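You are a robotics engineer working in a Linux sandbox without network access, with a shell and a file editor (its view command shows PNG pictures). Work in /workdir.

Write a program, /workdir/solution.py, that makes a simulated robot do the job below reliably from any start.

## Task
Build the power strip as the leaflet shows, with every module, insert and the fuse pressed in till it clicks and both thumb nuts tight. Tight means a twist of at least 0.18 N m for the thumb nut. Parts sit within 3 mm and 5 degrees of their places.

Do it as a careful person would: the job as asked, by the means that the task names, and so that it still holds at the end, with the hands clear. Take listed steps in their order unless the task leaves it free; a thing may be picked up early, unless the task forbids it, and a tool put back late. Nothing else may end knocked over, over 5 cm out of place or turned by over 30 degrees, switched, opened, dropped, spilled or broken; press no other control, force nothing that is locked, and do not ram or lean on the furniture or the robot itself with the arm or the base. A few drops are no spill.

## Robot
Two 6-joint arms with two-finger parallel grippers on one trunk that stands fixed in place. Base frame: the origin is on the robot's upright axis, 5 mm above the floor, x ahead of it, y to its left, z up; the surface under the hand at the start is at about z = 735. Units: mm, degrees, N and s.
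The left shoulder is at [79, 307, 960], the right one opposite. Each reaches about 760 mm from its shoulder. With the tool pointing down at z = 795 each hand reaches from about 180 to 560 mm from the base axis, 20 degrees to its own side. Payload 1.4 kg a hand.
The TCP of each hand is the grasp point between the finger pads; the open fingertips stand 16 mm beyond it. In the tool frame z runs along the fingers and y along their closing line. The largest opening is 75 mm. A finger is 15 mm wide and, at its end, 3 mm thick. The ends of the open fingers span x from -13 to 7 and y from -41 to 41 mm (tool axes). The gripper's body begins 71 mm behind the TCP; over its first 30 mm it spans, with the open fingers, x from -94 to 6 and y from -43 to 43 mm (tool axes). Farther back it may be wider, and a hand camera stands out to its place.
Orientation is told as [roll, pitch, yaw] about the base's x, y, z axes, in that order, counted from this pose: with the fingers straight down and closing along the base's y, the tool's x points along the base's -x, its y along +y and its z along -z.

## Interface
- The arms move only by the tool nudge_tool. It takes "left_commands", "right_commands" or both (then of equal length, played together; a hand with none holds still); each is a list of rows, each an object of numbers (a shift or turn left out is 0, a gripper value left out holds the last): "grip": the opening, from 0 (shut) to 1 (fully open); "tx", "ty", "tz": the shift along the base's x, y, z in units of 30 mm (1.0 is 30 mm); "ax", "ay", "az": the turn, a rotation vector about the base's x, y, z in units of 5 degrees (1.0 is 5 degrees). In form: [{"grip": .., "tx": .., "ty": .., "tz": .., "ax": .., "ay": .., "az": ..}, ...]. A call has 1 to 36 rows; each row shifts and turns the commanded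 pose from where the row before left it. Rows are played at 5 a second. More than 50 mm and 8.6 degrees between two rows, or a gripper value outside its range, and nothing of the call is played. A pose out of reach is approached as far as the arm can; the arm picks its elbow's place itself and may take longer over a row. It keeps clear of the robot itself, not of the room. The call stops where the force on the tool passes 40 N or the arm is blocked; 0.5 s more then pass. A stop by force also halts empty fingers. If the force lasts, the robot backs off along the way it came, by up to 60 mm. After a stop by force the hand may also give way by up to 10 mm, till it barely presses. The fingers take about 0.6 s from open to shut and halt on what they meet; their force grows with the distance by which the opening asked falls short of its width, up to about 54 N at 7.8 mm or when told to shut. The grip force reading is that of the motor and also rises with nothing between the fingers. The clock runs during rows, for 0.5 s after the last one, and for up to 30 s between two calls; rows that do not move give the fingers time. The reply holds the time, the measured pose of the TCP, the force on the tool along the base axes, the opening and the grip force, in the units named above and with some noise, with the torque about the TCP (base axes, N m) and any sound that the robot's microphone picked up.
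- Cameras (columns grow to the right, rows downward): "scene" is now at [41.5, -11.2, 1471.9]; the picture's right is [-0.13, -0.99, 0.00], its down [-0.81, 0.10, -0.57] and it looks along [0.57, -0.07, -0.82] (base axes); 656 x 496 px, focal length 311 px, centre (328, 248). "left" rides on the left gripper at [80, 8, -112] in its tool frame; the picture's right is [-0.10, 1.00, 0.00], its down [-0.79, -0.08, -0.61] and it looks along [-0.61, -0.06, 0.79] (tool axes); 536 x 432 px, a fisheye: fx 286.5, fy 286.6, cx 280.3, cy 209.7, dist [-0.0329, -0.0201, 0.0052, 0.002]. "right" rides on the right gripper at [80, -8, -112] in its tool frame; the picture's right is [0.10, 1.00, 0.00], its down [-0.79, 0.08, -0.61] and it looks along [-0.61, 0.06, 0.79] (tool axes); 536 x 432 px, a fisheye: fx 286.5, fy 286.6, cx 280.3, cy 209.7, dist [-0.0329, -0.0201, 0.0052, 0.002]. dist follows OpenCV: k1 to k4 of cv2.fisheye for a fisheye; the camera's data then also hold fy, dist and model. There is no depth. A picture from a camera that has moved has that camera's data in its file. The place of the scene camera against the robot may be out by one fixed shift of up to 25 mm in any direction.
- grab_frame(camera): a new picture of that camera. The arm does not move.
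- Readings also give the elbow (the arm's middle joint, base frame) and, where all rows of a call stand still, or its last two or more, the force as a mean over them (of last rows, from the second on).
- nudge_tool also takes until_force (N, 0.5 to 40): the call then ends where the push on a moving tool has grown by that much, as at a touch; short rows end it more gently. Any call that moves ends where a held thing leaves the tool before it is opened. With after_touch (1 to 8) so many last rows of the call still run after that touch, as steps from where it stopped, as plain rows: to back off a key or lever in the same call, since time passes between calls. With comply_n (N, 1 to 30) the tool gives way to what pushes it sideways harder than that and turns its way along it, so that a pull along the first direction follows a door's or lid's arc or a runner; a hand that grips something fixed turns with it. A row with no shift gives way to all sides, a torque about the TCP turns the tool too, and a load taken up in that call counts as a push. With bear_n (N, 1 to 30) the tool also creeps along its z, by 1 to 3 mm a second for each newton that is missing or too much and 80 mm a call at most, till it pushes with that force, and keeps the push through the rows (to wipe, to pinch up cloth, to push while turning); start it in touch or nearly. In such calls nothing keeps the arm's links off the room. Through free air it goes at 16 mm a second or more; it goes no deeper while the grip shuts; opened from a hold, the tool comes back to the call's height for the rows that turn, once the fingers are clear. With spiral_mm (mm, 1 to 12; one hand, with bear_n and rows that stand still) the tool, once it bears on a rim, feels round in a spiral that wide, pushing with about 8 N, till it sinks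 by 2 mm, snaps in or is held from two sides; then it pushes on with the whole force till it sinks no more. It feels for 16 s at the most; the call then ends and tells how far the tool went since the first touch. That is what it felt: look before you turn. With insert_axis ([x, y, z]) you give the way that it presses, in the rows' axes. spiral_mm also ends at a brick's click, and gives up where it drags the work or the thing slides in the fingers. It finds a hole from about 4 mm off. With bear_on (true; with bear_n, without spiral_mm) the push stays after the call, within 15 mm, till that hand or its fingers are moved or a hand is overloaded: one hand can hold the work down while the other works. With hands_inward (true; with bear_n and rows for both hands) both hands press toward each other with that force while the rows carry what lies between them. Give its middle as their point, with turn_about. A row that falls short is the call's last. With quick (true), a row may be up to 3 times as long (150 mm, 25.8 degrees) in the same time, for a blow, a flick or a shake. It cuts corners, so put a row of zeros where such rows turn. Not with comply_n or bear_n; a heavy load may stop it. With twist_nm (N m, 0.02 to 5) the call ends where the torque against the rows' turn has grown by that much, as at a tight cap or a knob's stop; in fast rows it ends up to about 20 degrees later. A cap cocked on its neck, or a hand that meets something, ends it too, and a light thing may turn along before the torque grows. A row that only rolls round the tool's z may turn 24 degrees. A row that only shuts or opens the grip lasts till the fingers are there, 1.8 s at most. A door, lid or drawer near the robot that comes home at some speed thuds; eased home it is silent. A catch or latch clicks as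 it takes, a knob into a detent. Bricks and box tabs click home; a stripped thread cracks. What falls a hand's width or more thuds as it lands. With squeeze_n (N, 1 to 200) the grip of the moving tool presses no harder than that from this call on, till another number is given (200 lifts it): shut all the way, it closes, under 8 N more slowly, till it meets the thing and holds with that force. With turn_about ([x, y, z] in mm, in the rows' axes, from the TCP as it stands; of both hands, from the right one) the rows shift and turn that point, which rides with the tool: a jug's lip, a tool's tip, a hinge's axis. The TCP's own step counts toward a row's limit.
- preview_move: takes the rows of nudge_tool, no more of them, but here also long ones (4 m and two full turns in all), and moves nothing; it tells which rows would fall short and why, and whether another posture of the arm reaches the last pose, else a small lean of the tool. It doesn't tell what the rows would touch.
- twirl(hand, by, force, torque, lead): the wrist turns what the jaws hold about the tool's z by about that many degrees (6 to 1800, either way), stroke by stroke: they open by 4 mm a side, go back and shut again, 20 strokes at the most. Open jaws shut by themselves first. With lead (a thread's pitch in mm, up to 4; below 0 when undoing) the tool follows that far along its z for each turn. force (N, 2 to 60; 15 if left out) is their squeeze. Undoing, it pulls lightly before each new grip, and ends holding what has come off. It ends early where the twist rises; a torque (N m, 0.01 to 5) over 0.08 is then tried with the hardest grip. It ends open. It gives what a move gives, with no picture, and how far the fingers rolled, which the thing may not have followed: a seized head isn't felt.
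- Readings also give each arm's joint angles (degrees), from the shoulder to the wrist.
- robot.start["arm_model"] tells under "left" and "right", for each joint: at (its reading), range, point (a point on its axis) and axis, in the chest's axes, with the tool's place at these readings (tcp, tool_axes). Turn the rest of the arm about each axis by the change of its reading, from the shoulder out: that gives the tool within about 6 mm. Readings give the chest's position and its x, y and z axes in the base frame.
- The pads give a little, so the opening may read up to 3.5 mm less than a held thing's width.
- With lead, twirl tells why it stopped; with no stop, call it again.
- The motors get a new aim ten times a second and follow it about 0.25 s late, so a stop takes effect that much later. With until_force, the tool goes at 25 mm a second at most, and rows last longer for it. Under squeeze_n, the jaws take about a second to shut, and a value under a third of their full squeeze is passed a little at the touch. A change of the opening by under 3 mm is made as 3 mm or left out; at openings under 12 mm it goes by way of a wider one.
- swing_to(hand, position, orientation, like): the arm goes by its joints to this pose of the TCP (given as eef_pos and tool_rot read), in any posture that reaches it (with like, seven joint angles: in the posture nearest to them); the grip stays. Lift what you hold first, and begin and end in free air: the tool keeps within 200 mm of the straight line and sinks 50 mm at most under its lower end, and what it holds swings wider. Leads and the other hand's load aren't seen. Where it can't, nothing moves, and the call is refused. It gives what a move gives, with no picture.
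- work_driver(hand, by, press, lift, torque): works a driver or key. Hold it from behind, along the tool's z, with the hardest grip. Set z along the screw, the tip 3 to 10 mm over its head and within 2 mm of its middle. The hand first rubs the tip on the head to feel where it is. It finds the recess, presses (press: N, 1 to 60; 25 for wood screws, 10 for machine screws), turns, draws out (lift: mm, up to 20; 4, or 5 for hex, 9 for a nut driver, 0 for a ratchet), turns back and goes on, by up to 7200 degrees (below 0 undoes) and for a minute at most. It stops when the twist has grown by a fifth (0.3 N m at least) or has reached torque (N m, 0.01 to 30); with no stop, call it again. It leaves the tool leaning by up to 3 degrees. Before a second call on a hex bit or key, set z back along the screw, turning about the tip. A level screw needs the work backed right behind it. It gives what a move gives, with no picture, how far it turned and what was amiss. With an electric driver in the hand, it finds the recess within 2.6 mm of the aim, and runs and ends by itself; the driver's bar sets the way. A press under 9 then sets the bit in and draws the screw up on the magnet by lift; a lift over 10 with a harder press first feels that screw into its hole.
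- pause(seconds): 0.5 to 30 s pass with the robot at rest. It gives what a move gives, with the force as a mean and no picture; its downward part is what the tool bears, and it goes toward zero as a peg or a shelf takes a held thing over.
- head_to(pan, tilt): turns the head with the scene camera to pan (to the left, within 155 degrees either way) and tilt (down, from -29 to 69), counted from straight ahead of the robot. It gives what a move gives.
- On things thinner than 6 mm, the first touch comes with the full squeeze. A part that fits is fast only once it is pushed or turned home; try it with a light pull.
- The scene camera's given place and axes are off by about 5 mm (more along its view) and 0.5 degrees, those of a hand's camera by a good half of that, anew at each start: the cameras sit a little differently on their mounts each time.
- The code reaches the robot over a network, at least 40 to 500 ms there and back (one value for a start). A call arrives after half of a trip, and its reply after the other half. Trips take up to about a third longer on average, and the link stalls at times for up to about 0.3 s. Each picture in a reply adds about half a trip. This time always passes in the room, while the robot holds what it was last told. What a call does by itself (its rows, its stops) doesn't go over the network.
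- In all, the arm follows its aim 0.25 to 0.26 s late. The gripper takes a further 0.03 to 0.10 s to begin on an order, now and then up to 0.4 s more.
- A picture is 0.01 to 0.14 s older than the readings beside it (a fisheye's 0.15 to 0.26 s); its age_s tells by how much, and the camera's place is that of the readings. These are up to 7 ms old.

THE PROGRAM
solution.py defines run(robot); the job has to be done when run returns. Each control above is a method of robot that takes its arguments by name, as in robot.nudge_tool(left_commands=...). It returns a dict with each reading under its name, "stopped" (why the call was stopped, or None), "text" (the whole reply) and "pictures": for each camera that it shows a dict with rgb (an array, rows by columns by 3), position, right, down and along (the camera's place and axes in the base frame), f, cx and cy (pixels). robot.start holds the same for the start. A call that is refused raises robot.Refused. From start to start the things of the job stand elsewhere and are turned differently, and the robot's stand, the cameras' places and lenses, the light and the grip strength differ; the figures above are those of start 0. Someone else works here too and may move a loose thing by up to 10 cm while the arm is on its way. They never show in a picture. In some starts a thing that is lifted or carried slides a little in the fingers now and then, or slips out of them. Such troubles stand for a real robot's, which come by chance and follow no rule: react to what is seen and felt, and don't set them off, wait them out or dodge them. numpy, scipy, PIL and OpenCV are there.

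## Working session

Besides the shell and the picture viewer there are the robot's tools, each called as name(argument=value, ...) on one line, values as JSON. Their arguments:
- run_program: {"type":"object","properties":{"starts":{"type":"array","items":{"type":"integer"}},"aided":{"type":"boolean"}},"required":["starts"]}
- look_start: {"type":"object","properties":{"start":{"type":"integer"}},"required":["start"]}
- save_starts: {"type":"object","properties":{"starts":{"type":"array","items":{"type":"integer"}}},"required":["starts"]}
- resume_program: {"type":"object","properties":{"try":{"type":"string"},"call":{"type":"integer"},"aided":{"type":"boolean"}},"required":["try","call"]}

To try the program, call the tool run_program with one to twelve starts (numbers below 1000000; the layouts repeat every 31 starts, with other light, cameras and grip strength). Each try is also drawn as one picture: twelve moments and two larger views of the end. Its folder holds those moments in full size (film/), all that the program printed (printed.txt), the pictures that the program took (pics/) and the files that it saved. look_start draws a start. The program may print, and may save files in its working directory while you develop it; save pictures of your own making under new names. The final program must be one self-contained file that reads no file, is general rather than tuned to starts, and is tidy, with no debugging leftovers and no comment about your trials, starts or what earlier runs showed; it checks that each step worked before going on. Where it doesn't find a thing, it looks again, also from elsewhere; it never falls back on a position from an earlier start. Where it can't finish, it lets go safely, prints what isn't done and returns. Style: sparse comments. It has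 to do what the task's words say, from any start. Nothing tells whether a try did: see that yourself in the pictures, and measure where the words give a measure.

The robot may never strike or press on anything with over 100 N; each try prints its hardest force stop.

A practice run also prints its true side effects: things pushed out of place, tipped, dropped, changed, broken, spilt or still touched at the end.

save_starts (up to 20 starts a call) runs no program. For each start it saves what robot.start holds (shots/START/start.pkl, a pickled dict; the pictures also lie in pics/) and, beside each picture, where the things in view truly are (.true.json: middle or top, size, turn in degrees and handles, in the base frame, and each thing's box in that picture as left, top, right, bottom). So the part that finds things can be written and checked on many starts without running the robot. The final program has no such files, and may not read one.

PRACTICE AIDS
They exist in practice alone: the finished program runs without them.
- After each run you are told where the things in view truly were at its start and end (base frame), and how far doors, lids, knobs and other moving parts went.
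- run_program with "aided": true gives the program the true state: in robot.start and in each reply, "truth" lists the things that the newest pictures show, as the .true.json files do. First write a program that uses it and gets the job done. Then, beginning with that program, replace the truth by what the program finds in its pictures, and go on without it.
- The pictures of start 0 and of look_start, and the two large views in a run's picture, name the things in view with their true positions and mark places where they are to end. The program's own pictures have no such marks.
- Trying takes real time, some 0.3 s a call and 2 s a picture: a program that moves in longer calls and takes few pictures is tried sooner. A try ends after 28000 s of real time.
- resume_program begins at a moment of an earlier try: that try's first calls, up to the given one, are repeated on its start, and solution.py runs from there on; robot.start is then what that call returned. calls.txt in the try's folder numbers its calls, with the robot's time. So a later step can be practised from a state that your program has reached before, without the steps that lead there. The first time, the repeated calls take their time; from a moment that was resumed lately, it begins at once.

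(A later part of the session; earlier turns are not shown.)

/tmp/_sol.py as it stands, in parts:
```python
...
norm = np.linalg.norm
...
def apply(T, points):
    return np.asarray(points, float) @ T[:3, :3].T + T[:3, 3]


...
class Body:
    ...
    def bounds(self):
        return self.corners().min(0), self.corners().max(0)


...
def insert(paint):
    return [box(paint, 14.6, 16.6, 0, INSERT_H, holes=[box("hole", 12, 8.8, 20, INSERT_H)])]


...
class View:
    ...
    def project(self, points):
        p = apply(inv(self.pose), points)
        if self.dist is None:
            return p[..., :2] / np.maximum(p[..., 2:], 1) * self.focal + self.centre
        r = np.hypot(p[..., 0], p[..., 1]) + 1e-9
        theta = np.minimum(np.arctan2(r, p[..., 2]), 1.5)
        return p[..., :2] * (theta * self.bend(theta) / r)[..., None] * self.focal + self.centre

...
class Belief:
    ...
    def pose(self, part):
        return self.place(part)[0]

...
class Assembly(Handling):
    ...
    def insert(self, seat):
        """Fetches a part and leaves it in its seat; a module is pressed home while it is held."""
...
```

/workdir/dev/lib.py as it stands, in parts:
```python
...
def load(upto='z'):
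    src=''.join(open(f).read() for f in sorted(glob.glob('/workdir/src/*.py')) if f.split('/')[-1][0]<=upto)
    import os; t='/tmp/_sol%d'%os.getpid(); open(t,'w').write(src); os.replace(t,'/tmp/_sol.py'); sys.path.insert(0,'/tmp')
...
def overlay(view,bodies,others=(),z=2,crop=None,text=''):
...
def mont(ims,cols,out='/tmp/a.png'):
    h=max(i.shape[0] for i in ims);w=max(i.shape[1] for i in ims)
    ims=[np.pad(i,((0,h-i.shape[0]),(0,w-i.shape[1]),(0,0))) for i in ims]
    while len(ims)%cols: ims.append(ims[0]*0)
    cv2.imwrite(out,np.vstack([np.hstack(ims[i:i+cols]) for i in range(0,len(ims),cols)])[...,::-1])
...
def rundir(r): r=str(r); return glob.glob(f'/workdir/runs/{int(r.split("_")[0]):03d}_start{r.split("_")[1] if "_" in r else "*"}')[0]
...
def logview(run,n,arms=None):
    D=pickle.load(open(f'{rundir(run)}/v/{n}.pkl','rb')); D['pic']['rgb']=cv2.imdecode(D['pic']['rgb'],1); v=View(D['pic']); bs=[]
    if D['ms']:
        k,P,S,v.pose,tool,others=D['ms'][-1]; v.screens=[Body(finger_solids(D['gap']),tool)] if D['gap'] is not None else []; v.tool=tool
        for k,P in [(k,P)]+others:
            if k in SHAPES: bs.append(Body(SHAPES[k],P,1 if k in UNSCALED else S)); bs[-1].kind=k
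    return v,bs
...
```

run_program(starts=[64,70,72,73,74,75,76,77,78,79,81,82], aided=true)

```text
start 64: the program ran to its end; ended at 1755 s after 518 calls; force stops 0; side effects: none; picture: runs/040_start64/film.png
truly, at the start (base frame, mm): module channel middle [435.0, -65.0, 763.0], turned -92.0 degrees; end block middle [237.0, -70.0, 750.0], turned -121.0 degrees; end block middle [520.0, -215.0, 750.0], turned 8.0 degrees; strip cover middle [334.0, -71.0, 745.0], turned -92.0 degrees; fuse module middle [379.0, -460.0, 753.0], turned 89.0 degrees; mains module middle [416.0, 206.0, 753.0], turned 113.0 degrees; mains module middle [381.0, -365.0, 753.0], turned -127.0 degrees; mains module middle [574.0, -387.0, 753.0], turned -44.0 degrees; charger module middle [498.0, 366.0, 753.0], turned 141.0 degrees; data module middle [389.0, 335.0, 753.0], turned -58.0 degrees; data insert middle [520.0, 107.0, 741.0], turned -79.0 degrees; data insert middle [601.0, 238.0, 741.0], turned 22.0 degrees; fuse carrier middle [239.0, -279.0, 742.0], turned 123.0 degrees; thumb nut middle [513.0, -74.0, 741.0], turned 145.0 degrees; thumb nut middle [250.0, -221.0, 741.0], turned -104.0 degrees; fuse block middle [287.0, -398.0, 744.0], turned -93.0 degrees
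truly, at the end (base frame, mm): module channel middle [435.0, -65.0, 763.0], turned -92.0 degrees; end block middle [237.0, -70.0, 750.0], turned -121.0 degrees; end block middle [520.0, -215.0, 750.0], turned 8.0 degrees; strip cover middle [334.0, -71.0, 745.0], turned -92.0 degrees; fuse module middle [440.0, 64.0, 759.0], turned -92.0 degrees; mains module middle [438.0, 13.0, 760.0], turned 88.0 degrees; mains module middle [436.0, -39.0, 759.0], turned -92.0 degrees; mains module middle [435.0, -91.0, 759.0], turned 88.0 degrees; charger module middle [494.0, 365.0, 753.0], turned 140.0 degrees; data module middle [389.0, 335.0, 753.0], turned -58.0 degrees; data insert middle [520.0, 107.0, 741.0], turned -79.0 degrees; data insert middle [601.0, 238.0, 741.0], turned 22.0 degrees; fuse carrier middle [239.0, -279.0, 742.0], turned 123.0 degrees; thumb nut middle [513.0, -74.0, 741.0], turned 145.0 degrees; thumb nut middle [250.0, -221.0, 741.0], turned -104.0 degrees; fuse block middle [287.0, -398.0, 744.0], turned -93.0 degrees
charger: the left arm stopped short: stopped in row 7 (left hand): the held thing left the tool; the commanded pose is now the measured one
charger: the charger isn't to be found
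charger: the charger isn't to be found
charger: the charger isn't to be found
charger: the charger isn't to be found

start 70: the program ran to its end; ended at 2066 s after 976 calls; force stops 0; side effects: none; picture: runs/040_start70/film.png
truly, at the start (base frame, mm): module channel middle [478.0, -58.0, 760.0], turned -97.0 degrees; end block middle [355.0, 165.0, 747.0], turned 148.0 degrees; end block middle [323.0, -468.0, 747.0], turned -167.0 degrees; strip cover middle [344.0, -76.0, 742.0], turned -96.0 degrees; fuse module middle [622.0, -349.0, 750.0], turned 170.0 degrees; mains module middle [514.0, 246.0, 750.0], turned -15.0 degrees; mains module middle [492.0, -505.0, 750.0], turned 178.0 degrees; mains module middle [627.0, -424.0, 750.0], turned 121.0 degrees; charger module middle [332.0, 384.0, 750.0], turned -54.0 degrees; data module middle [572.0, 7.0, 750.0], turned -138.0 degrees; data insert middle [287.0, 4.0, 739.0], turned 44.0 degrees; data insert middle [631.0, 212.0, 739.0], turned 118.0 degrees; fuse carrier middle [504.0, -330.0, 740.0], turned -49.0 degrees; thumb nut middle [552.0, -163.0, 739.0], turned -49.0 degrees; thumb nut middle [406.0, -89.0, 739.0], turned -101.0 degrees; fuse block middle [294.0, -398.0, 742.0], turned -97.0 degrees
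truly, at the end (base frame, mm): module channel middle [470.0, -58.0, 760.0], turned -95.0 degrees; end block middle [485.0, 106.0, 753.0], turned -95.0 degrees; end block middle [455.0, -223.0, 753.0], turned 85.0 degrees; strip cover middle [344.0, -76.0, 742.0], turned -96.0 degrees; fuse module middle [481.0, 65.0, 757.0], turned -95.0 degrees; mains module middle [477.0, 15.0, 756.0], turned -95.0 degrees; mains module middle [473.0, -33.0, 756.0], turned -95.0 degrees; mains module middle [468.0, -82.0, 756.0], turned -95.0 degrees; charger module middle [464.0, -131.0, 756.0], turned -95.0 degrees; data module middle [459.0, -180.0, 756.0], turned -95.0 degrees; data insert middle [287.0, 4.0, 739.0], turned 44.0 degrees; data insert middle [631.0, 212.0, 739.0], turned 118.0 degrees; fuse carrier middle [495.0, 102.0, 777.0], turned -75.0 degrees; thumb nut middle [552.0, -163.0, 739.0], turned -49.0 degrees; thumb nut middle [406.0, -89.0, 739.0], turned -101.0 degrees; fuse block middle [294.0, -398.0, 742.0], turned -97.0 degrees
fuse module: the fuse module doesn't find its way in
white module: the white module doesn't find its way in
fuse: the fuse doesn't sit in its place
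fuse: the fuse isn't where it should be
fuse: the fuse isn't to be found
fuse: the fuse isn't where it should be
fuse: the fuse isn't where it should be

start 72: the program ran to its end; ended at 3488 s after 1634 calls; force stops 0; side effects: none; picture: runs/040_start72/film.png
truly, at the start (base frame, mm): module channel middle [513.0, 12.0, 762.0], turned -107.0 degrees; end block middle [640.0, 95.0, 750.0], turned -158.0 degrees; end block middle [293.0, -99.0, 750.0], turned 14.0 degrees; strip cover middle [395.0, -7.0, 746.0], turned -109.0 degrees; fuse module middle [314.0, -444.0, 753.0], turned 75.0 degrees; mains module middle [625.0, 224.0, 753.0], turned -133.0 degrees; mains module middle [391.0, -267.0, 753.0], turned 147.0 degrees; mains module middle [317.0, -277.0, 753.0], turned -23.0 degrees; charger module middle [500.0, 417.0, 753.0], turned -153.0 degrees; data module middle [443.0, 214.0, 753.0], turned 152.0 degrees; data insert middle [514.0, 241.0, 743.0], turned 112.0 degrees; data insert middle [748.0, 215.0, 743.0], turned 172.0 degrees; fuse carrier middle [538.0, -450.0, 744.0], turned -26.0 degrees; thumb nut middle [318.0, 18.0, 743.0], turned -120.0 degrees; thumb nut middle [273.0, -165.0, 743.0], turned -38.0 degrees; fuse block middle [307.0, -346.0, 745.0], turned -102.0 degrees
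truly, at the end (base frame, mm): module channel middle [511.0, 13.0, 762.0], turned -107.0 degrees; end block middle [467.0, -131.0, 756.0], turned -108.0 degrees; strip cover middle [511.0, 12.0, 765.0], turned -107.0 degrees; fuse module middle [544.0, 119.0, 758.0], turned -107.0 degrees; mains module middle [531.0, 77.0, 759.0], turned 73.0 degrees; mains module middle [518.0, 34.0, 758.0], turned -107.0 degrees; mains module middle [505.0, -9.0, 759.0], turned 73.0 degrees; charger module middle [492.0, -51.0, 759.0], turned 72.0 degrees; data module middle [479.0, -94.0, 758.0], turned -107.0 degrees; data insert middle [482.0, -84.0, 774.0], turned 73.0 degrees; data insert middle [476.0, -104.0, 774.0], turned 73.0 degrees; fuse carrier middle [544.0, 119.0, 771.0], turned -171.0 degrees; thumb nut middle [556.0, 156.0, 781.0], turned -72.0 degrees; thumb nut middle [467.0, -131.0, 781.0], turned -146.0 degrees; visiting cards middle [270.0, -542.0, 747.0], turned -6.0 degrees; fuse block middle [307.0, -346.0, 745.0], turned -102.0 degrees
data module: the data module isn't where it should be
end block: the end block doesn't find its way in
end block: the end block doesn't find its way in
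end block: the end block doesn't sit in its place
end block: the end block doesn't find its way in
blue insert: the blue insert lies otherwise than planned
blue insert: the blue insert lies otherwise than planned
yellow insert: the yellow insert can't be turned the right way
yellow insert: the yellow insert can't be turned the right way

start 73: the program ran to its end; ended at 2041 s after 861 calls; force stops 0; side effects: none; picture: runs/040_start73/film.png
truly, at the start (base frame, mm): module channel middle [523.0, 68.0, 760.0], turned -92.0 degrees; end block middle [391.0, 360.0, 747.0], turned 110.0 degrees; end block middle [457.0, -189.0, 747.0], turned 97.0 degrees; strip cover middle [420.0, 76.0, 743.0], turned -99.0 degrees; fuse module middle [307.0, -179.0, 751.0], turned 111.0 degrees; mains module middle [353.0, 203.0, 751.0], turned -77.0 degrees; mains module middle [629.0, -236.0, 751.0], turned -64.0 degrees; mains module middle [666.0, -366.0, 751.0], turned -69.0 degrees; charger module middle [518.0, 453.0, 751.0], turned -118.0 degrees; data module middle [561.0, 335.0, 751.0], turned -3.0 degrees; data insert middle [599.0, 450.0, 740.0], turned -139.0 degrees; data insert middle [628.0, 308.0, 740.0], turned 32.0 degrees; fuse carrier middle [609.0, -41.0, 740.0], turned -29.0 degrees; thumb nut middle [322.0, -12.0, 740.0], turned 86.0 degrees; thumb nut middle [332.0, -98.0, 740.0], turned -137.0 degrees; fuse block middle [370.0, -271.0, 742.0], turned -97.0 degrees
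truly, at the end (base frame, mm): module channel middle [520.0, 68.0, 760.0], turned -93.0 degrees; end block middle [511.0, -98.0, 754.0], turned -93.0 degrees; strip cover middle [520.0, 67.0, 764.0], turned -93.0 degrees; fuse module middle [527.0, 191.0, 757.0], turned 87.0 degrees; mains module middle [524.0, 142.0, 757.0], turned -93.0 degrees; mains module middle [521.0, 92.0, 757.0], turned 87.0 degrees; mains module middle [519.0, 43.0, 757.0], turned -93.0 degrees; charger module middle [516.0, -6.0, 757.0], turned 87.0 degrees; data module middle [514.0, -55.0, 757.0], turned -93.0 degrees; data insert middle [514.0, -44.0, 774.0], turned -94.0 degrees; data insert middle [513.0, -66.0, 774.0], turned -93.0 degrees; fuse carrier middle [527.0, 191.0, 771.0], turned -136.0 degrees; thumb nut middle [529.0, 234.0, 782.0], turned 175.0 degrees; thumb nut middle [511.0, -98.0, 782.0], turned 114.0 degrees; visiting cards middle [352.0, -470.0, 742.0], turned -1.0 degrees; welcome box left lid wing middle [312.0, -683.0, 734.0], turned to 0.0 degrees (shut 90.0, open 0.0)
truly, parts that move: welcome box left lid wing turns from 90 (shut) to 0 (open) degrees: 0 at the start, 0 to 0 on the way, 0 at the end
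fuse module: the fuse module isn't where it should be
fuse module: the fuse module lies otherwise than planned
red module: the left arm stopped short: stopped in row 6 (left hand): the held thing left the tool; the commanded pose is now the measured one

start 74: the program ran to its end; ended at 1889 s after 839 calls; force stops 0; side effects: none; picture: runs/040_start74/film.png
truly, at the start (base frame, mm): module channel middle [468.0, -87.0, 774.0], turned -104.0 degrees; end block middle [517.0, 250.0, 761.0], turned -6.0 degrees; end block middle [315.0, -418.0, 761.0], turned 147.0 degrees; strip cover middle [245.0, -166.0, 756.0], turned -108.0 degrees; fuse module middle [585.0, -419.0, 764.0], turned 122.0 degrees; mains module middle [682.0, 137.0, 764.0], turned 133.0 degrees; mains module middle [329.0, -331.0, 764.0], turned -49.0 degrees; mains module middle [492.0, -427.0, 764.0], turned -161.0 degrees; charger module middle [500.0, 142.0, 764.0], turned -62.0 degrees; data module middle [430.0, 210.0, 764.0], turned 113.0 degrees; data insert middle [330.0, 161.0, 753.0], turned -129.0 degrees; data insert middle [579.0, 124.0, 753.0], turned 79.0 degrees; fuse carrier middle [217.0, -497.0, 754.0], turned 118.0 degrees; thumb nut middle [301.0, 107.0, 753.0], turned 86.0 degrees; thumb nut middle [376.0, 4.0, 753.0], turned -180.0 degrees; fuse block middle [248.0, -405.0, 756.0], turned -104.0 degrees
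truly, at the end (base frame, mm): module channel middle [468.0, -88.0, 774.0], turned -103.0 degrees; end block middle [429.0, -253.0, 767.0], turned 77.0 degrees; strip cover middle [468.0, -89.0, 777.0], turned -103.0 degrees; fuse module middle [497.0, 34.0, 770.0], turned -103.0 degrees; mains module middle [462.0, -112.0, 771.0], turned 76.0 degrees; mains module middle [474.0, -64.0, 770.0], turned 76.0 degrees; mains module middle [485.0, -15.0, 770.0], turned -103.0 degrees; charger module middle [451.0, -162.0, 770.0], turned -103.0 degrees; data module middle [439.0, -210.0, 770.0], turned -103.0 degrees; data insert middle [442.0, -199.0, 788.0], turned -103.0 degrees; data insert middle [437.0, -222.0, 788.0], turned -103.0 degrees; fuse carrier middle [497.0, 34.0, 785.0], turned -117.0 degrees; thumb nut middle [429.0, -253.0, 796.0], turned -14.0 degrees; thumb nut middle [507.0, 77.0, 796.0], turned 44.0 degrees; fuse block middle [248.0, -405.0, 756.0], turned -104.0 degrees; visiting cards middle [206.0, -600.0, 755.0], turned -8.0 degrees

start 75: the program ran to its end; ended at 2749 s after 936 calls; force stops 0; side effects: gift clips was pushed out of place; picture: runs/040_start75/film.png
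truly, at the start (base frame, mm): module channel middle [483.0, 43.0, 773.0], turned -89.0 degrees; end block middle [477.0, 405.0, 760.0], turned -130.0 degrees; end block middle [324.0, -56.0, 760.0], turned 27.0 degrees; strip cover middle [396.0, 39.0, 756.0], turned 88.0 degrees; fuse module middle [271.0, -303.0, 763.0], turned -84.0 degrees; mains module middle [281.0, 250.0, 763.0], turned 50.0 degrees; mains module middle [569.0, -434.0, 763.0], turned 79.0 degrees; mains module middle [319.0, -195.0, 763.0], turned -120.0 degrees; charger module middle [568.0, 148.0, 763.0], turned 111.0 degrees; data module middle [526.0, 305.0, 763.0], turned -131.0 degrees; data insert middle [453.0, 294.0, 753.0], turned -61.0 degrees; data insert middle [272.0, 89.0, 753.0], turned -98.0 degrees; fuse carrier middle [497.0, -201.0, 754.0], turned 134.0 degrees; thumb nut middle [330.0, -259.0, 753.0], turned 113.0 degrees; thumb nut middle [322.0, 44.0, 753.0], turned 34.0 degrees; fuse block middle [351.0, -320.0, 767.0], turned 91.0 degrees
truly, at the end (base frame, mm): module channel middle [460.0, -156.0, 773.0], turned 114.0 degrees; strip cover middle [460.0, -156.0, 776.0], turned -66.0 degrees; fuse module middle [509.0, -264.0, 769.0], turned 114.0 degrees; mains module middle [490.0, -221.0, 769.0], turned 115.0 degrees; mains module middle [470.0, -178.0, 770.0], turned -66.0 degrees; mains module middle [451.0, -135.0, 769.0], turned 114.0 degrees; charger module middle [431.0, -92.0, 769.0], turned -66.0 degrees; data module middle [411.0, -49.0, 769.0], turned 114.0 degrees; data insert middle [416.0, -59.0, 786.0], turned 115.0 degrees; data insert middle [407.0, -39.0, 786.0], turned 114.0 degrees; fuse carrier middle [509.0, -264.0, 783.0], turned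 56.0 degrees; thumb nut middle [394.0, -11.0, 793.0], turned -35.0 degrees; thumb nut middle [526.0, -302.0, 793.0], turned 153.0 degrees; visiting cards middle [361.0, -520.0, 755.0], turned 7.0 degrees; fuse block middle [351.0, -320.0, 767.0], turned 91.0 degrees; paper clips middle [462.0, -581.0, 756.0], turned -20.0 degrees
truly, parts that move: welcome box lid flap turns from 90 (shut) to 0 (open) degrees: 0 at the start, 0 to 0 on the way, 0 at the end; welcome box left lid wing turns from 90 (shut) to 0 (open) degrees: 0 at the start, 0 to 0 on the way, 0 at the end; welcome box right lid wing turns from 90 (shut) to 0 (open) degrees: 0 at the start, 0 to 0 on the way, 0 at the end
cover: the right arm stopped short: stopped in row 7 (right hand): the held thing left the tool; the commanded pose is now the measured one
nut: the nut doesn't sit in its place
nut: the channel isn't where it should be
nut: the nut isn't where it should be
nut: the nut isn't to be found
nut: the nut isn't to be found

start 76: the program ran to its end; ended at 2407 s after 1118 calls; force stops 0; side effects: none; picture: runs/040_start76/film.png
truly, at the start (base frame, mm): module channel middle [474.0, -47.0, 763.0], turned -90.0 degrees; end block middle [236.0, 289.0, 750.0], turned 77.0 degrees; end block middle [469.0, -456.0, 750.0], turned 54.0 degrees; strip cover middle [302.0, -32.0, 746.0], turned -94.0 degrees; fuse module middle [228.0, -292.0, 753.0], turned -103.0 degrees; mains module middle [276.0, 374.0, 753.0], turned 5.0 degrees; mains module middle [484.0, -330.0, 753.0], turned 21.0 degrees; mains module middle [218.0, -113.0, 753.0], turned -104.0 degrees; charger module middle [344.0, 238.0, 753.0], turned 3.0 degrees; data module middle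 [473.0, 189.0, 753.0], turned -96.0 degrees; data insert middle [383.0, -56.0, 743.0], turned -87.0 degrees; data insert middle [515.0, 319.0, 743.0], turned -60.0 degrees; fuse carrier middle [252.0, -468.0, 743.0], turned -52.0 degrees; thumb nut middle [424.0, 303.0, 743.0], turned -121.0 degrees; thumb nut middle [238.0, 33.0, 743.0], turned 172.0 degrees; fuse block middle [276.0, -374.0, 745.0], turned -95.0 degrees
truly, at the end (base frame, mm): module channel middle [466.0, -56.0, 763.0], turned -91.0 degrees; end block middle [463.0, -216.0, 756.0], turned -91.0 degrees; strip cover middle [466.0, -55.0, 766.0], turned -91.0 degrees; fuse module middle [467.0, 63.0, 759.0], turned -91.0 degrees; mains module middle [467.0, 15.0, 759.0], turned -91.0 degrees; mains module middle [466.0, -32.0, 759.0], turned 89.0 degrees; mains module middle [465.0, -79.0, 760.0], turned 89.0 degrees; charger module middle [465.0, -127.0, 760.0], turned -91.0 degrees; data module middle [464.0, -174.0, 759.0], turned -91.0 degrees; data insert middle [464.0, -163.0, 777.0], turned -91.0 degrees; data insert middle [464.0, -185.0, 776.0], turned -90.0 degrees; fuse carrier middle [467.0, 63.0, 773.0], turned -147.0 degrees; thumb nut middle [463.0, -215.0, 783.0], turned 111.0 degrees; thumb nut middle [468.0, 104.0, 783.0], turned 61.0 degrees; visiting cards middle [264.0, -574.0, 745.0], turned 1.0 degrees; fuse block middle [276.0, -374.0, 745.0], turned -95.0 degrees
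fuse module: the left arm stopped short: ["row 8 (row 8: the arm would meet the robot's body; short by 4.0 mm and 0.0 degrees)"]
fuse module: the right arm stopped short: ["row 30 (row 30: the arm would meet the robot's body; short by 6.0 mm and 0.0 degrees)"]
white module: the right arm stopped short: ["row 4 (row 4: the arm would meet the robot's body; short by 4.0 mm and 0.0 degrees)"]
white module: the right arm stopped short: ["row 22 (row 22: the arm would meet the robot's body; short by 6.0 mm and 0.0 degrees)"]
end block: the end block doesn't sit in its place
cover: the cover lies otherwise than planned
cover: the cover lies otherwise than planned
nut: the nut doesn't find its way in

start 77: the program ran to its end; ended at 1884 s after 746 calls; force stops 0; side effects: none; picture: runs/040_start77/film.png
truly, at the start (base frame, mm): module channel middle [481.0, 46.0, 767.0], turned -96.0 degrees; end block middle [416.0, 438.0, 755.0], turned -75.0 degrees; end block middle [425.0, -189.0, 755.0], turned 27.0 degrees; strip cover middle [364.0, -10.0, 750.0], turned -97.0 degrees; fuse module middle [273.0, -70.0, 758.0], turned 121.0 degrees; mains module middle [578.0, 59.0, 758.0], turned -117.0 degrees; mains module middle [403.0, -366.0, 758.0], turned 146.0 degrees; mains module middle [513.0, -214.0, 758.0], turned 154.0 degrees; charger module middle [613.0, 338.0, 758.0], turned -180.0 degrees; data module middle [326.0, 457.0, 758.0], turned 1.0 degrees; data insert middle [478.0, 394.0, 747.0], turned 154.0 degrees; data insert middle [414.0, 256.0, 747.0], turned 158.0 degrees; fuse carrier middle [563.0, -69.0, 748.0], turned -74.0 degrees; thumb nut middle [449.0, 301.0, 747.0], turned -123.0 degrees; thumb nut middle [247.0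, -216.0, 747.0], turned 30.0 degrees; fuse block middle [319.0, -326.0, 750.0], turned -96.0 degrees
truly, at the end (base frame, mm): module channel middle [481.0, 46.0, 767.0], turned -96.0 degrees; end block middle [463.0, -118.0, 761.0], turned 84.0 degrees; strip cover middle [481.0, 46.0, 771.0], turned -96.0 degrees; fuse module middle [494.0, 167.0, 764.0], turned 84.0 degrees; mains module middle [478.0, 22.0, 764.0], turned -96.0 degrees; mains module middle [483.0, 70.0, 764.0], turned -96.0 degrees; mains module middle [489.0, 119.0, 764.0], turned -96.0 degrees; charger module middle [473.0, -26.0, 764.0], turned 84.0 degrees; data module middle [468.0, -75.0, 764.0], turned -96.0 degrees; data insert middle [469.0, -64.0, 781.0], turned 84.0 degrees; data insert middle [467.0, -86.0, 781.0], turned -96.0 degrees; fuse carrier middle [494.0, 167.0, 778.0], turned 72.0 degrees; thumb nut middle [498.0, 209.0, 789.0], turned 169.0 degrees; thumb nut middle [463.0, -117.0, 789.0], turned -63.0 degrees; visiting cards middle [303.0, -526.0, 749.0], turned 0.0 degrees; fuse block middle [319.0, -326.0, 750.0], turned -96.0 degrees
truly, parts that move: welcome box lid flap turns from 90 (shut) to 0 (open) degrees: 0 at the start, 0 to 0 on the way, 0 at the end

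start 78: the program ran to its end; ended at 2026 s after 906 calls; force stops 0; side effects: none; picture: runs/040_start78/film.png
truly, at the start (base frame, mm): module channel middle [520.0, -46.0, 769.0], turned -104.0 degrees; end block middle [740.0, 342.0, 756.0], turned 78.0 degrees; end block middle [276.0, -214.0, 756.0], turned -33.0 degrees; strip cover middle [410.0, -8.0, 751.0], turned -104.0 degrees; fuse module middle [643.0, -375.0, 759.0], turned -179.0 degrees; mains module middle [548.0, 313.0, 759.0], turned 89.0 degrees; mains module middle [547.0, -385.0, 759.0], turned -58.0 degrees; mains module middle [302.0, -444.0, 759.0], turned 171.0 degrees; charger module middle [756.0, 200.0, 759.0], turned 172.0 degrees; data module middle [351.0, 151.0, 759.0], turned -97.0 degrees; data insert middle [655.0, 158.0, 748.0], turned -18.0 degrees; data insert middle [579.0, 210.0, 748.0], turned -36.0 degrees; fuse carrier middle [508.0, -495.0, 748.0], turned -172.0 degrees; thumb nut middle [522.0, 212.0, 748.0], turned -51.0 degrees; thumb nut middle [327.0, 28.0, 748.0], turned 72.0 degrees; fuse block middle [329.0, -349.0, 750.0], turned -102.0 degrees
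truly, at the end (base frame, mm): module channel middle [519.0, -46.0, 769.0], turned -105.0 degrees; end block middle [475.0, -214.0, 762.0], turned -105.0 degrees; strip cover middle [519.0, -45.0, 773.0], turned -105.0 degrees; fuse module middle [552.0, 79.0, 765.0], turned -105.0 degrees; mains module middle [512.0, -71.0, 765.0], turned -105.0 degrees; mains module middle [525.0, -21.0, 766.0], turned 75.0 degrees; mains module middle [538.0, 29.0, 765.0], turned -105.0 degrees; charger module middle [499.0, -121.0, 766.0], turned -105.0 degrees; data module middle [486.0, -171.0, 765.0], turned -105.0 degrees; data insert middle [489.0, -160.0, 783.0], turned -105.0 degrees; data insert middle [483.0, -182.0, 783.0], turned -105.0 degrees; fuse carrier middle [552.0, 79.0, 781.0], turned -139.0 degrees; thumb nut middle [475.0, -215.0, 792.0], turned 18.0 degrees; thumb nut middle [563.0, 123.0, 792.0], turned 141.0 degrees; visiting cards middle [294.0, -546.0, 767.0], turned -6.0 degrees; fuse block middle [329.0, -349.0, 750.0], turned -102.0 degrees
white module: the right arm stopped short: ["row 4 (row 4: the arm would meet the robot's body; short by 7.0 mm and 0.0 degrees)"]
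charger: the charger isn't where it should be
end block: the end block doesn't sit in its place

start 79: the program ran to its end; ended at 1542 s after 843 calls; force stops 0; side effects: none; picture: runs/040_start79/film.png
truly, at the start (base frame, mm): module channel middle [527.0, 267.0, 778.0], turned -74.0 degrees; end block middle [413.0, 562.0, 765.0], turned -108.0 degrees; end block middle [420.0, -83.0, 765.0], turned -13.0 degrees; strip cover middle [421.0, 278.0, 760.0], turned 104.0 degrees; fuse module middle [770.0, -111.0, 768.0], turned 16.0 degrees; mains module middle [400.0, 658.0, 768.0], turned -165.0 degrees; mains module middle [495.0, -214.0, 768.0], turned -63.0 degrees; mains module middle [683.0, 25.0, 768.0], turned 25.0 degrees; charger module middle [258.0, 597.0, 768.0], turned 145.0 degrees; data module middle [604.0, 373.0, 768.0], turned -87.0 degrees; data insert middle [475.0, 502.0, 757.0], turned -10.0 degrees; data insert middle [554.0, 510.0, 757.0], turned 6.0 degrees; fuse carrier middle [425.0, 17.0, 758.0], turned -85.0 degrees; thumb nut middle [287.0, 379.0, 757.0], turned -171.0 degrees; thumb nut middle [351.0, 298.0, 757.0], turned -133.0 degrees; visiting cards middle [543.0, -303.0, 759.0], turned 20.0 degrees
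truly, at the end (base frame, mm): module channel middle [526.0, 267.0, 778.0], turned -74.0 degrees; end block middle [413.0, 562.0, 765.0], turned -108.0 degrees; end block middle [420.0, -83.0, 765.0], turned -13.0 degrees; strip cover middle [421.0, 278.0, 760.0], turned 104.0 degrees; fuse module middle [492.0, 388.0, 775.0], turned -75.0 degrees; mains module middle [506.0, 339.0, 774.0], turned 105.0 degrees; mains module middle [520.0, 290.0, 780.0], turned -74.0 degrees; mains module middle [497.0, 30.0, 768.0], turned -25.0 degrees; charger module middle [258.0, 597.0, 768.0], turned 145.0 degrees; data module middle [604.0, 373.0, 768.0], turned -87.0 degrees; data insert middle [475.0, 502.0, 757.0], turned -10.0 degrees; data insert middle [554.0, 510.0, 757.0], turned 6.0 degrees; fuse carrier middle [425.0, 17.0, 758.0], turned -85.0 degrees; thumb nut middle [287.0, 379.0, 757.0], turned -171.0 degrees; thumb nut middle [351.0, 298.0, 757.0], turned -133.0 degrees; visiting cards middle [543.0, -303.0, 759.0], turned 20.0 degrees
white module: the white module doesn't find its way in
white module: the white module doesn't find its way in
white module: the channel isn't where it should be
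white module: the channel isn't where it should be
white module: the white module doesn't find its way in

start 81: the program ran to its end; ended at 1995 s after 862 calls; force stops 0; side effects: none; picture: runs/040_start81/film.png
truly, at the start (base frame, mm): module channel middle [501.0, 73.0, 768.0], turned -84.0 degrees; end block middle [437.0, 388.0, 755.0], turned -64.0 degrees; end block middle [350.0, -150.0, 755.0], turned 110.0 degrees; strip cover middle [386.0, 138.0, 750.0], turned 92.0 degrees; fuse module middle [309.0, -53.0, 758.0], turned 131.0 degrees; mains module middle [507.0, 398.0, 758.0], turned 0.0 degrees; mains module middle [447.0, -393.0, 758.0], turned 104.0 degrees; mains module middle [593.0, -248.0, 758.0], turned -58.0 degrees; charger module middle [556.0, 245.0, 758.0], turned -85.0 degrees; data module middle [481.0, 482.0, 758.0], turned 63.0 degrees; data insert middle [343.0, 422.0, 747.0], turned 137.0 degrees; data insert middle [281.0, 132.0, 747.0], turned -77.0 degrees; fuse carrier middle [510.0, -175.0, 748.0], turned -78.0 degrees; thumb nut middle [279.0, 285.0, 748.0], turned 89.0 degrees; thumb nut middle [588.0, -37.0, 748.0], turned 178.0 degrees; fuse block middle [398.0, -299.0, 750.0], turned -84.0 degrees
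truly, at the end (base frame, mm): module channel middle [502.0, 73.0, 768.0], turned -84.0 degrees; end block middle [518.0, -91.0, 761.0], turned -84.0 degrees; strip cover middle [502.0, 73.0, 771.0], turned 96.0 degrees; fuse module middle [489.0, 194.0, 764.0], turned 96.0 degrees; mains module middle [494.0, 146.0, 764.0], turned -84.0 degrees; mains module middle [499.0, 97.0, 764.0], turned -84.0 degrees; mains module middle [504.0, 48.0, 764.0], turned 96.0 degrees; charger module middle [509.0, 0.0, 765.0], turned -84.0 degrees; data module middle [514.0, -49.0, 764.0], turned -84.0 degrees; data insert middle [512.0, -38.0, 781.0], turned -84.0 degrees; data insert middle [515.0, -60.0, 781.0], turned -84.0 degrees; fuse carrier middle [489.0, 194.0, 779.0], turned -111.0 degrees; thumb nut middle [485.0, 237.0, 789.0], turned -98.0 degrees; thumb nut middle [518.0, -91.0, 789.0], turned 30.0 degrees; visiting cards middle [424.0, -498.0, 750.0], turned 12.0 degrees; fuse block middle [398.0, -299.0, 750.0], turned -84.0 degrees
truly, parts that move: welcome box left lid wing turns from 90 (shut) to 0 (open) degrees: 0 at the start, 0 to 0 on the way, 0 at the end; welcome box lid flap turns from 90 (shut) to 0 (open) degrees: 0 at the start, 0 to 0 on the way, 0 at the end
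fuse module: the left arm stopped short: stopped in row 6 (left hand): the held thing left the tool; the commanded pose is now the measured one
white module: the white module isn't where it should be

start 82: the program ran to its end; ended at 2190 s after 994 calls; force stops 0; side effects: none; picture: runs/040_start82/film.png
truly, at the start (base frame, mm): module channel middle [495.0, -53.0, 759.0], turned 82.0 degrees; end block middle [684.0, 296.0, 747.0], turned 70.0 degrees; end block middle [285.0, -138.0, 747.0], turned 150.0 degrees; strip cover middle [395.0, 18.0, 742.0], turned -102.0 degrees; fuse module middle [405.0, -496.0, 750.0], turned -54.0 degrees; mains module middle [552.0, 387.0, 750.0], turned 93.0 degrees; mains module middle [675.0, -390.0, 750.0], turned -81.0 degrees; mains module middle [394.0, -296.0, 750.0], turned -123.0 degrees; charger module middle [561.0, 219.0, 750.0], turned -176.0 degrees; data module middle [344.0, 161.0, 750.0], turned -39.0 degrees; data insert middle [496.0, 193.0, 740.0], turned -6.0 degrees; data insert middle [465.0, 356.0, 740.0], turned -6.0 degrees; fuse carrier middle [252.0, -288.0, 740.0], turned 104.0 degrees; thumb nut middle [362.0, -184.0, 740.0], turned -46.0 degrees; thumb nut middle [337.0, 30.0, 740.0], turned 66.0 degrees; fuse block middle [316.0, -375.0, 753.0], turned -102.0 degrees
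truly, at the end (base frame, mm): module channel middle [492.0, -51.0, 759.0], turned 82.0 degrees; end block middle [471.0, -205.0, 752.0], turned 82.0 degrees; end block middle [513.0, 101.0, 752.0], turned -98.0 degrees; strip cover middle [492.0, -52.0, 762.0], turned -98.0 degrees; fuse module middle [476.0, -165.0, 755.0], turned 82.0 degrees; mains module middle [495.0, -29.0, 755.0], turned -98.0 degrees; mains module middle [489.0, -74.0, 755.0], turned 82.0 degrees; mains module middle [482.0, -120.0, 756.0], turned -97.0 degrees; charger module middle [501.0, 17.0, 755.0], turned 82.0 degrees; data module middle [507.0, 62.0, 755.0], turned 82.0 degrees; data insert middle [506.0, 52.0, 771.0], turned 82.0 degrees; data insert middle [509.0, 72.0, 771.0], turned 82.0 degrees; fuse carrier middle [476.0, -165.0, 769.0], turned -146.0 degrees; thumb nut middle [471.0, -205.0, 779.0], turned -147.0 degrees; thumb nut middle [513.0, 102.0, 779.0], turned 40.0 degrees; visiting cards middle [279.0, -572.0, 743.0], turned -6.0 degrees
fuse module: the right arm stopped short: stopped in row 13 (right hand): the held thing left the tool; the commanded pose is now the measured one
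end block: the end block isn't where it should be
end block: the end block doesn't sit in its place
cover: the cover lies otherwise than planned
cover: the cover lies otherwise than planned
```

```bash
cd /workdir && export OMP_NUM_THREADS=1; grep -H "^END" runs/040_*/log.txt | cut -c1-60; grep CHECKPOINT runs/040_start75/log.txt | tail -4; python3 dev/lg.py 040_75 600 860 | cut -c1-1500 | head -20
```

```text
runs/040_start64/log.txt:END 518 1488s undone [charger data 
runs/040_start70/log.txt:END 976 2246s undone [fuse blue ins
runs/040_start72/log.txt:END 1634 4302s undone []
runs/040_start73/log.txt:END 861 2597s undone []
runs/040_start74/log.txt:END 839 2431s undone []
runs/040_start75/log.txt:END 936 3259s undone [nut]
runs/040_start76/log.txt:END 1118 3113s undone []
runs/040_start77/log.txt:END 746 2172s undone []
runs/040_start78/log.txt:END 906 2809s undone []
runs/040_start79/log.txt:END 843 1911s undone [white module 
runs/040_start81/log.txt:END 862 2333s undone []
runs/040_start82/log.txt:END 994 3368s undone []
== CHECKPOINT 493 yellow insert 1177s cpu 118
== CHECKPOINT 538 cover 1304s cpu 135
== CHECKPOINT 640 nut 1865s cpu 145
== CHECKPOINT 929 end 3242s cpu 450
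 t7 s1[.5 -1 .2] t1 s1[-.2 -.2 -.7] t7 s1[.8 -.7 1.6] t6 s2[-.2 2.5 .3] t28 s2[.2 .3 -1.8] 636 wring (4) True idle 4 now 43 turns 6.6 @640 cha .81 457 [-2.5 1 .7] @640 nut .74 42 [-.3 -.5 .3] 640 admit (1) [.2 .1 2.1 0 0 0] [1.3 -1.4 -.1] 0
== 640 nut 1865s
640 take nut right at [332 -259 743] w 23.9 lean 0 -> 0 [489 -115 789] final 5.3 s1[-.3 .5 -.7] gap 23.5 [.2 -1 .3] s2[-1 0 .3] 655L[-.5 -.8 7.9] @659 cha .68 410 @659 nut .56 35 [-.1 -.4 .2] 659 admit (1) [0 -.2 4.6 0 0 0] [-2.8 -.6 3.3] 0 659 stroke (0) right 225 8 @662 nut .64 41 662 admit (1) [-.1 -.1 5.1 0 0 0] [-2.2 -.8 2.9] 0 s1[-.7 1.2 1.1] t7 s2[-.8 .1 -.3] t7 s1[1.5 .9 .6] t5  t2 s1[.5 .5 0] t3 s1[-1.2 -.9 -1.1] t3 @701 cha .67 646 s1[-1.7 -.8 -.9] t0 s1[.1 .1 0] t5 s1[-.7 1 .7] t3 s1[.8 -.5 -.6] t7  t27 s1[.2 -.2 .4] 736 wring (4) True idle 3 now 47 turns 6.6 @740 cha .74 619 [0 -.6 -.4] @740 nut .46 27 BAD
TROUBLE 740 the nut doesn't sit in its place 740 recover
747 take nut right at [487 -115 783] w 23.9 lean 6 -> 6 [488 -115 789] final 5.6 s1[-.7 .9 -.4] gap 23.1 [.4 -2 -.2] @755 cha .35 168 BAD @755 nut .77 35 [.3 -1.6 -5.4]
TROUBLE 755 the channel isn't where it should be 755 recover @762 cha 00 0 BAD @764 cha 02 13 BAD @764 nut .64 32 BAD s2[14.1 -7.2 40.7] @772 cha 02 19 BAD @772 nut .36 20 BAD @772 nut .36 20 BAD
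TROUBLE 772 the nut isn't where it should be 772 recover @779 cha 04 9 BAD 779 seek nut @782 cha 02 22 BAD @785 cha 04 46 BAD @791 cha 03 1 BAD @793 cha 00 0 BAD @795 cha 09 15 BAD @797 cha 03 47 BAD @804 cha 04 43 BAD @813 cha 03 42 BAD @815 cha 00 0 BAD @823 cha 07 17 BAD @825 cha 04 4 BAD @829 cha 08 5 BAD @831 cha 04 29 BAD @833 cha .21 31 BAD @837 cha 00 0 BAD @839 cha 03 36 BAD @841 cha 01 2 BAD @843 cha 06 15 BAD @845 cha 00 0 BAD @848 cha 00 0 BAD
TROUBLE 854 the nut isn't to be found 854 recover
```

```bash
cd /workdir && export OMP_NUM_THREADS=1 && grep -H -B7 "doesn't sit" runs/040_*/log.txt | grep -E "lower|press|see.*(block|nut|fuse)|TROUBLE" | sed 's/runs\/040_start//; s/\/log.txt//' | cut -c1-90 | grep -v "^70"; python3 dev/lg.py 040_79 150 420 | grep -A1 "take red" | cut -c1-1200
```

```text
72-     see 658 end block 0.97 69 [0.1 0.7 0.1] 
72-     see 662 end block 0.78 55 [-0.0 0.0 -0.0] 
72-   665 lower (3) [-0.3 -1.2 24.4]
72-     see 669 end block 0.62 50 [0.5 0.9 -0.0] 
72:TROUBLE 669 the end block doesn't sit in its place
75-     see 740 nut 0.46 27 [0.0 0.0 0.0] BAD
75:TROUBLE 740 the nut doesn't sit in its place
76-   362 lower (1) [4.4 0.5 49.1]
76-   363 press (1) F3 [3.5 -0.2 49.9]
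76-   370 lower (5) [0.3 -0.3 14.8]
76-   371 press (1) F3 [-0.5 -1.2 15.6]
76-   379 lower (6) [-0.5 -0.1 2.4]
76-     see 383 end block 0.49 54 [0.0 0.0 0.0] BAD
76:TROUBLE 383 the end block doesn't sit in its place
78-   363 lower (1) [-1.5 -1.9 52.3]
78-   364 press (1) F3 [-0.0 -2.7 43.8]
78-   365 press (1) F3 [-0.2 -2.7 37.8]
78-   366 press (1) F3 [-0.2 -2.7 31.5]
78-   367 press (1) F3 [-0.3 -2.9 27.0]
78-     see 371 end block 0.42 43 [0.0 0.0 0.0] BAD
78:TROUBLE 371 the end block doesn't sit in its place
82-   350 lower (1) [0.2 -1.4 45.4]
82-   351 press (1) F4 [-2.5 0.2 45.8]
82-   354 lower (1) [-0.8 1.1 44.9]
82-   355 press (1) F4 [-2.7 2.3 29.1]
82-   356 press (1) F4 [-2.2 2.1 17.5]
82-     see 360 end block 0.47 40 [0.0 0.0 0.0] BAD
82:TROUBLE 360 the end block doesn't sit in its place
```

```bash
cd /workdir && export OMP_NUM_THREADS=1 && cat > dev/pv.py <<'E'
# pv.py RUN/call/kind ... : crop round the last measured part of that kind, overlay + raw
import sys; sys.path.insert(0,'/workdir/dev')
from lib import *
top=[];bot=[]
for a in sys.argv[1:]:
    r,n,k=a.split('/'); v,bs=logview(r,int(n)); D=pickle.load(open(f'{rundir(r)}/v/{n}.pkl','rb'))
    P=[m[1] for m in D['ms'] if m[0].startswith(k)]
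    b=min([b for b in bs if b.kind.startswith(k)],key=lambda b:norm(b.pose[:3,3]-(P[-1][:3,3] if P else v.eye)))
    c=v.project(apply(b.pose,np.mean(b.bounds(),0))); W=190
    x0,y0=np.clip(c-W/2,0,np.array(v.rgb.shape[1::-1])-W).astype(int); cr=(x0,y0,x0+W,y0+W)
    top.append(overlay(v,[b],[x for x in bs if x is not b],z=1.6,crop=cr,text=a)); bot.append(overlay(v,[],z=1.6,crop=cr))
mont(top+bot,len(top))
E
python3 dev/pv.py 40_75/740/nut 40_72/669/end 40_76/383/end 40_78/371/end 40_82/360/end;  python3 dev/lg.py 040_79 | grep -A2 "take red" | cut -c1-1200
```

```text
149 take red left at [500 -216 746] w 47.6 lean 48 -> 48 [523 291 752] final 10.5 @151 red .91 163 [-1.8 3.4 .5] s3[.4 -1 1.6] gap 46.7 [.7 -1.3 .4] s2[-.4 .4 -1.5] @163 cha .86 354 [-.3 1.7 -2.5] 164L[-2.7 -.2 22.8] F10[-1.5 -.7 22.9] 168L[-2.7 -.4 22.6] F10[-4.8 -.3 22.8] 172L[-3.3 -1.7 18.9] F10[-2.5 -.6 12.7] F10[-2.6 -1.5 12.9] 177L[-2.3 1.2 23.1] F10[-2 .6 22.9] 181L[-2.6 .3 16.9] F10[-2.5 1.3 13.4] F10[-2.6 1 13.4] 186L[-1.8 .1 22.7] F10[-1.7 -.2 23.1] s1[.3 -.4 -.5] 193L[-2.3 0 23] F13[-1.2 -1 22.7] 197L[-2.2 -1.2 22.4] F13[-4.5 -1.7 22.4] 201L[-2.2 .1 22.1] F13[-2.7 -.2 22.2] 205L[-2.1 .7 21.7] F13[-1.3 -.7 22] 209L[-2.3 .1 21.4] F13[-1.3 -.3 21.9] 213L[-3 2.2 21.4] F13[-2.7 1.3 21.2] s2[-.8 1.6 -.6] 221L[-2.7 .9 17.7] F17[-2.9 1.9 14.7] F17[-2.9 1.5 14.7] 226L[-2.4 .4 16.8] F17[-2.7 .7 14.7] 230L[-2.7 -3 21.3] F17[-2.4 -2.2 19.6] 234L[-3.2 1.8 19.8] F17[-3.6 1.3 19.6] 238L[-3.2 .7 19.1] F17[-3.9 1.4 15.5] F17[-3.8 1.3 15.4] 243L[-3.1 -1.3 19.1] F17[-3.6 -1.5 7.7] F17[-4.2 -2.4 5.7] F13[-4.7 -1.1 4.4] F16[-5 -1.2 4.5] F19[-5.3 -.3 3.8] F22[-5.6 -.8 5] F25[-5.8 .6 1.5] F28[-5.7 .6 1] F31[-6.1 .7 .3] F13[-5.1 -1.9 3.2] F16[-5 -1.3 3] F19[-5.1 .2 2.4] F22[-5.3 -.9 4.4] F25[-5
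== 265 red 613s
265 take white right at [686 22.2 745] w 47.5 lean 54 -> 54 [500 30 745] stage 15.3 @269 cha .60 78 BAD @269 whi .82 72 [2.4 1.3 4.5] s3[.3 .5 1.4] gap 46.7 [1.8 -2.8 1.2] @277 cha .74 246 [3.7 -.1 -2.5] s2[-4.6 -3.5 -4.6] @285 cha .74 230 [-1.9 .3 1.3] @285 whi .94 84 [-1.6 .3 -2.9]
```

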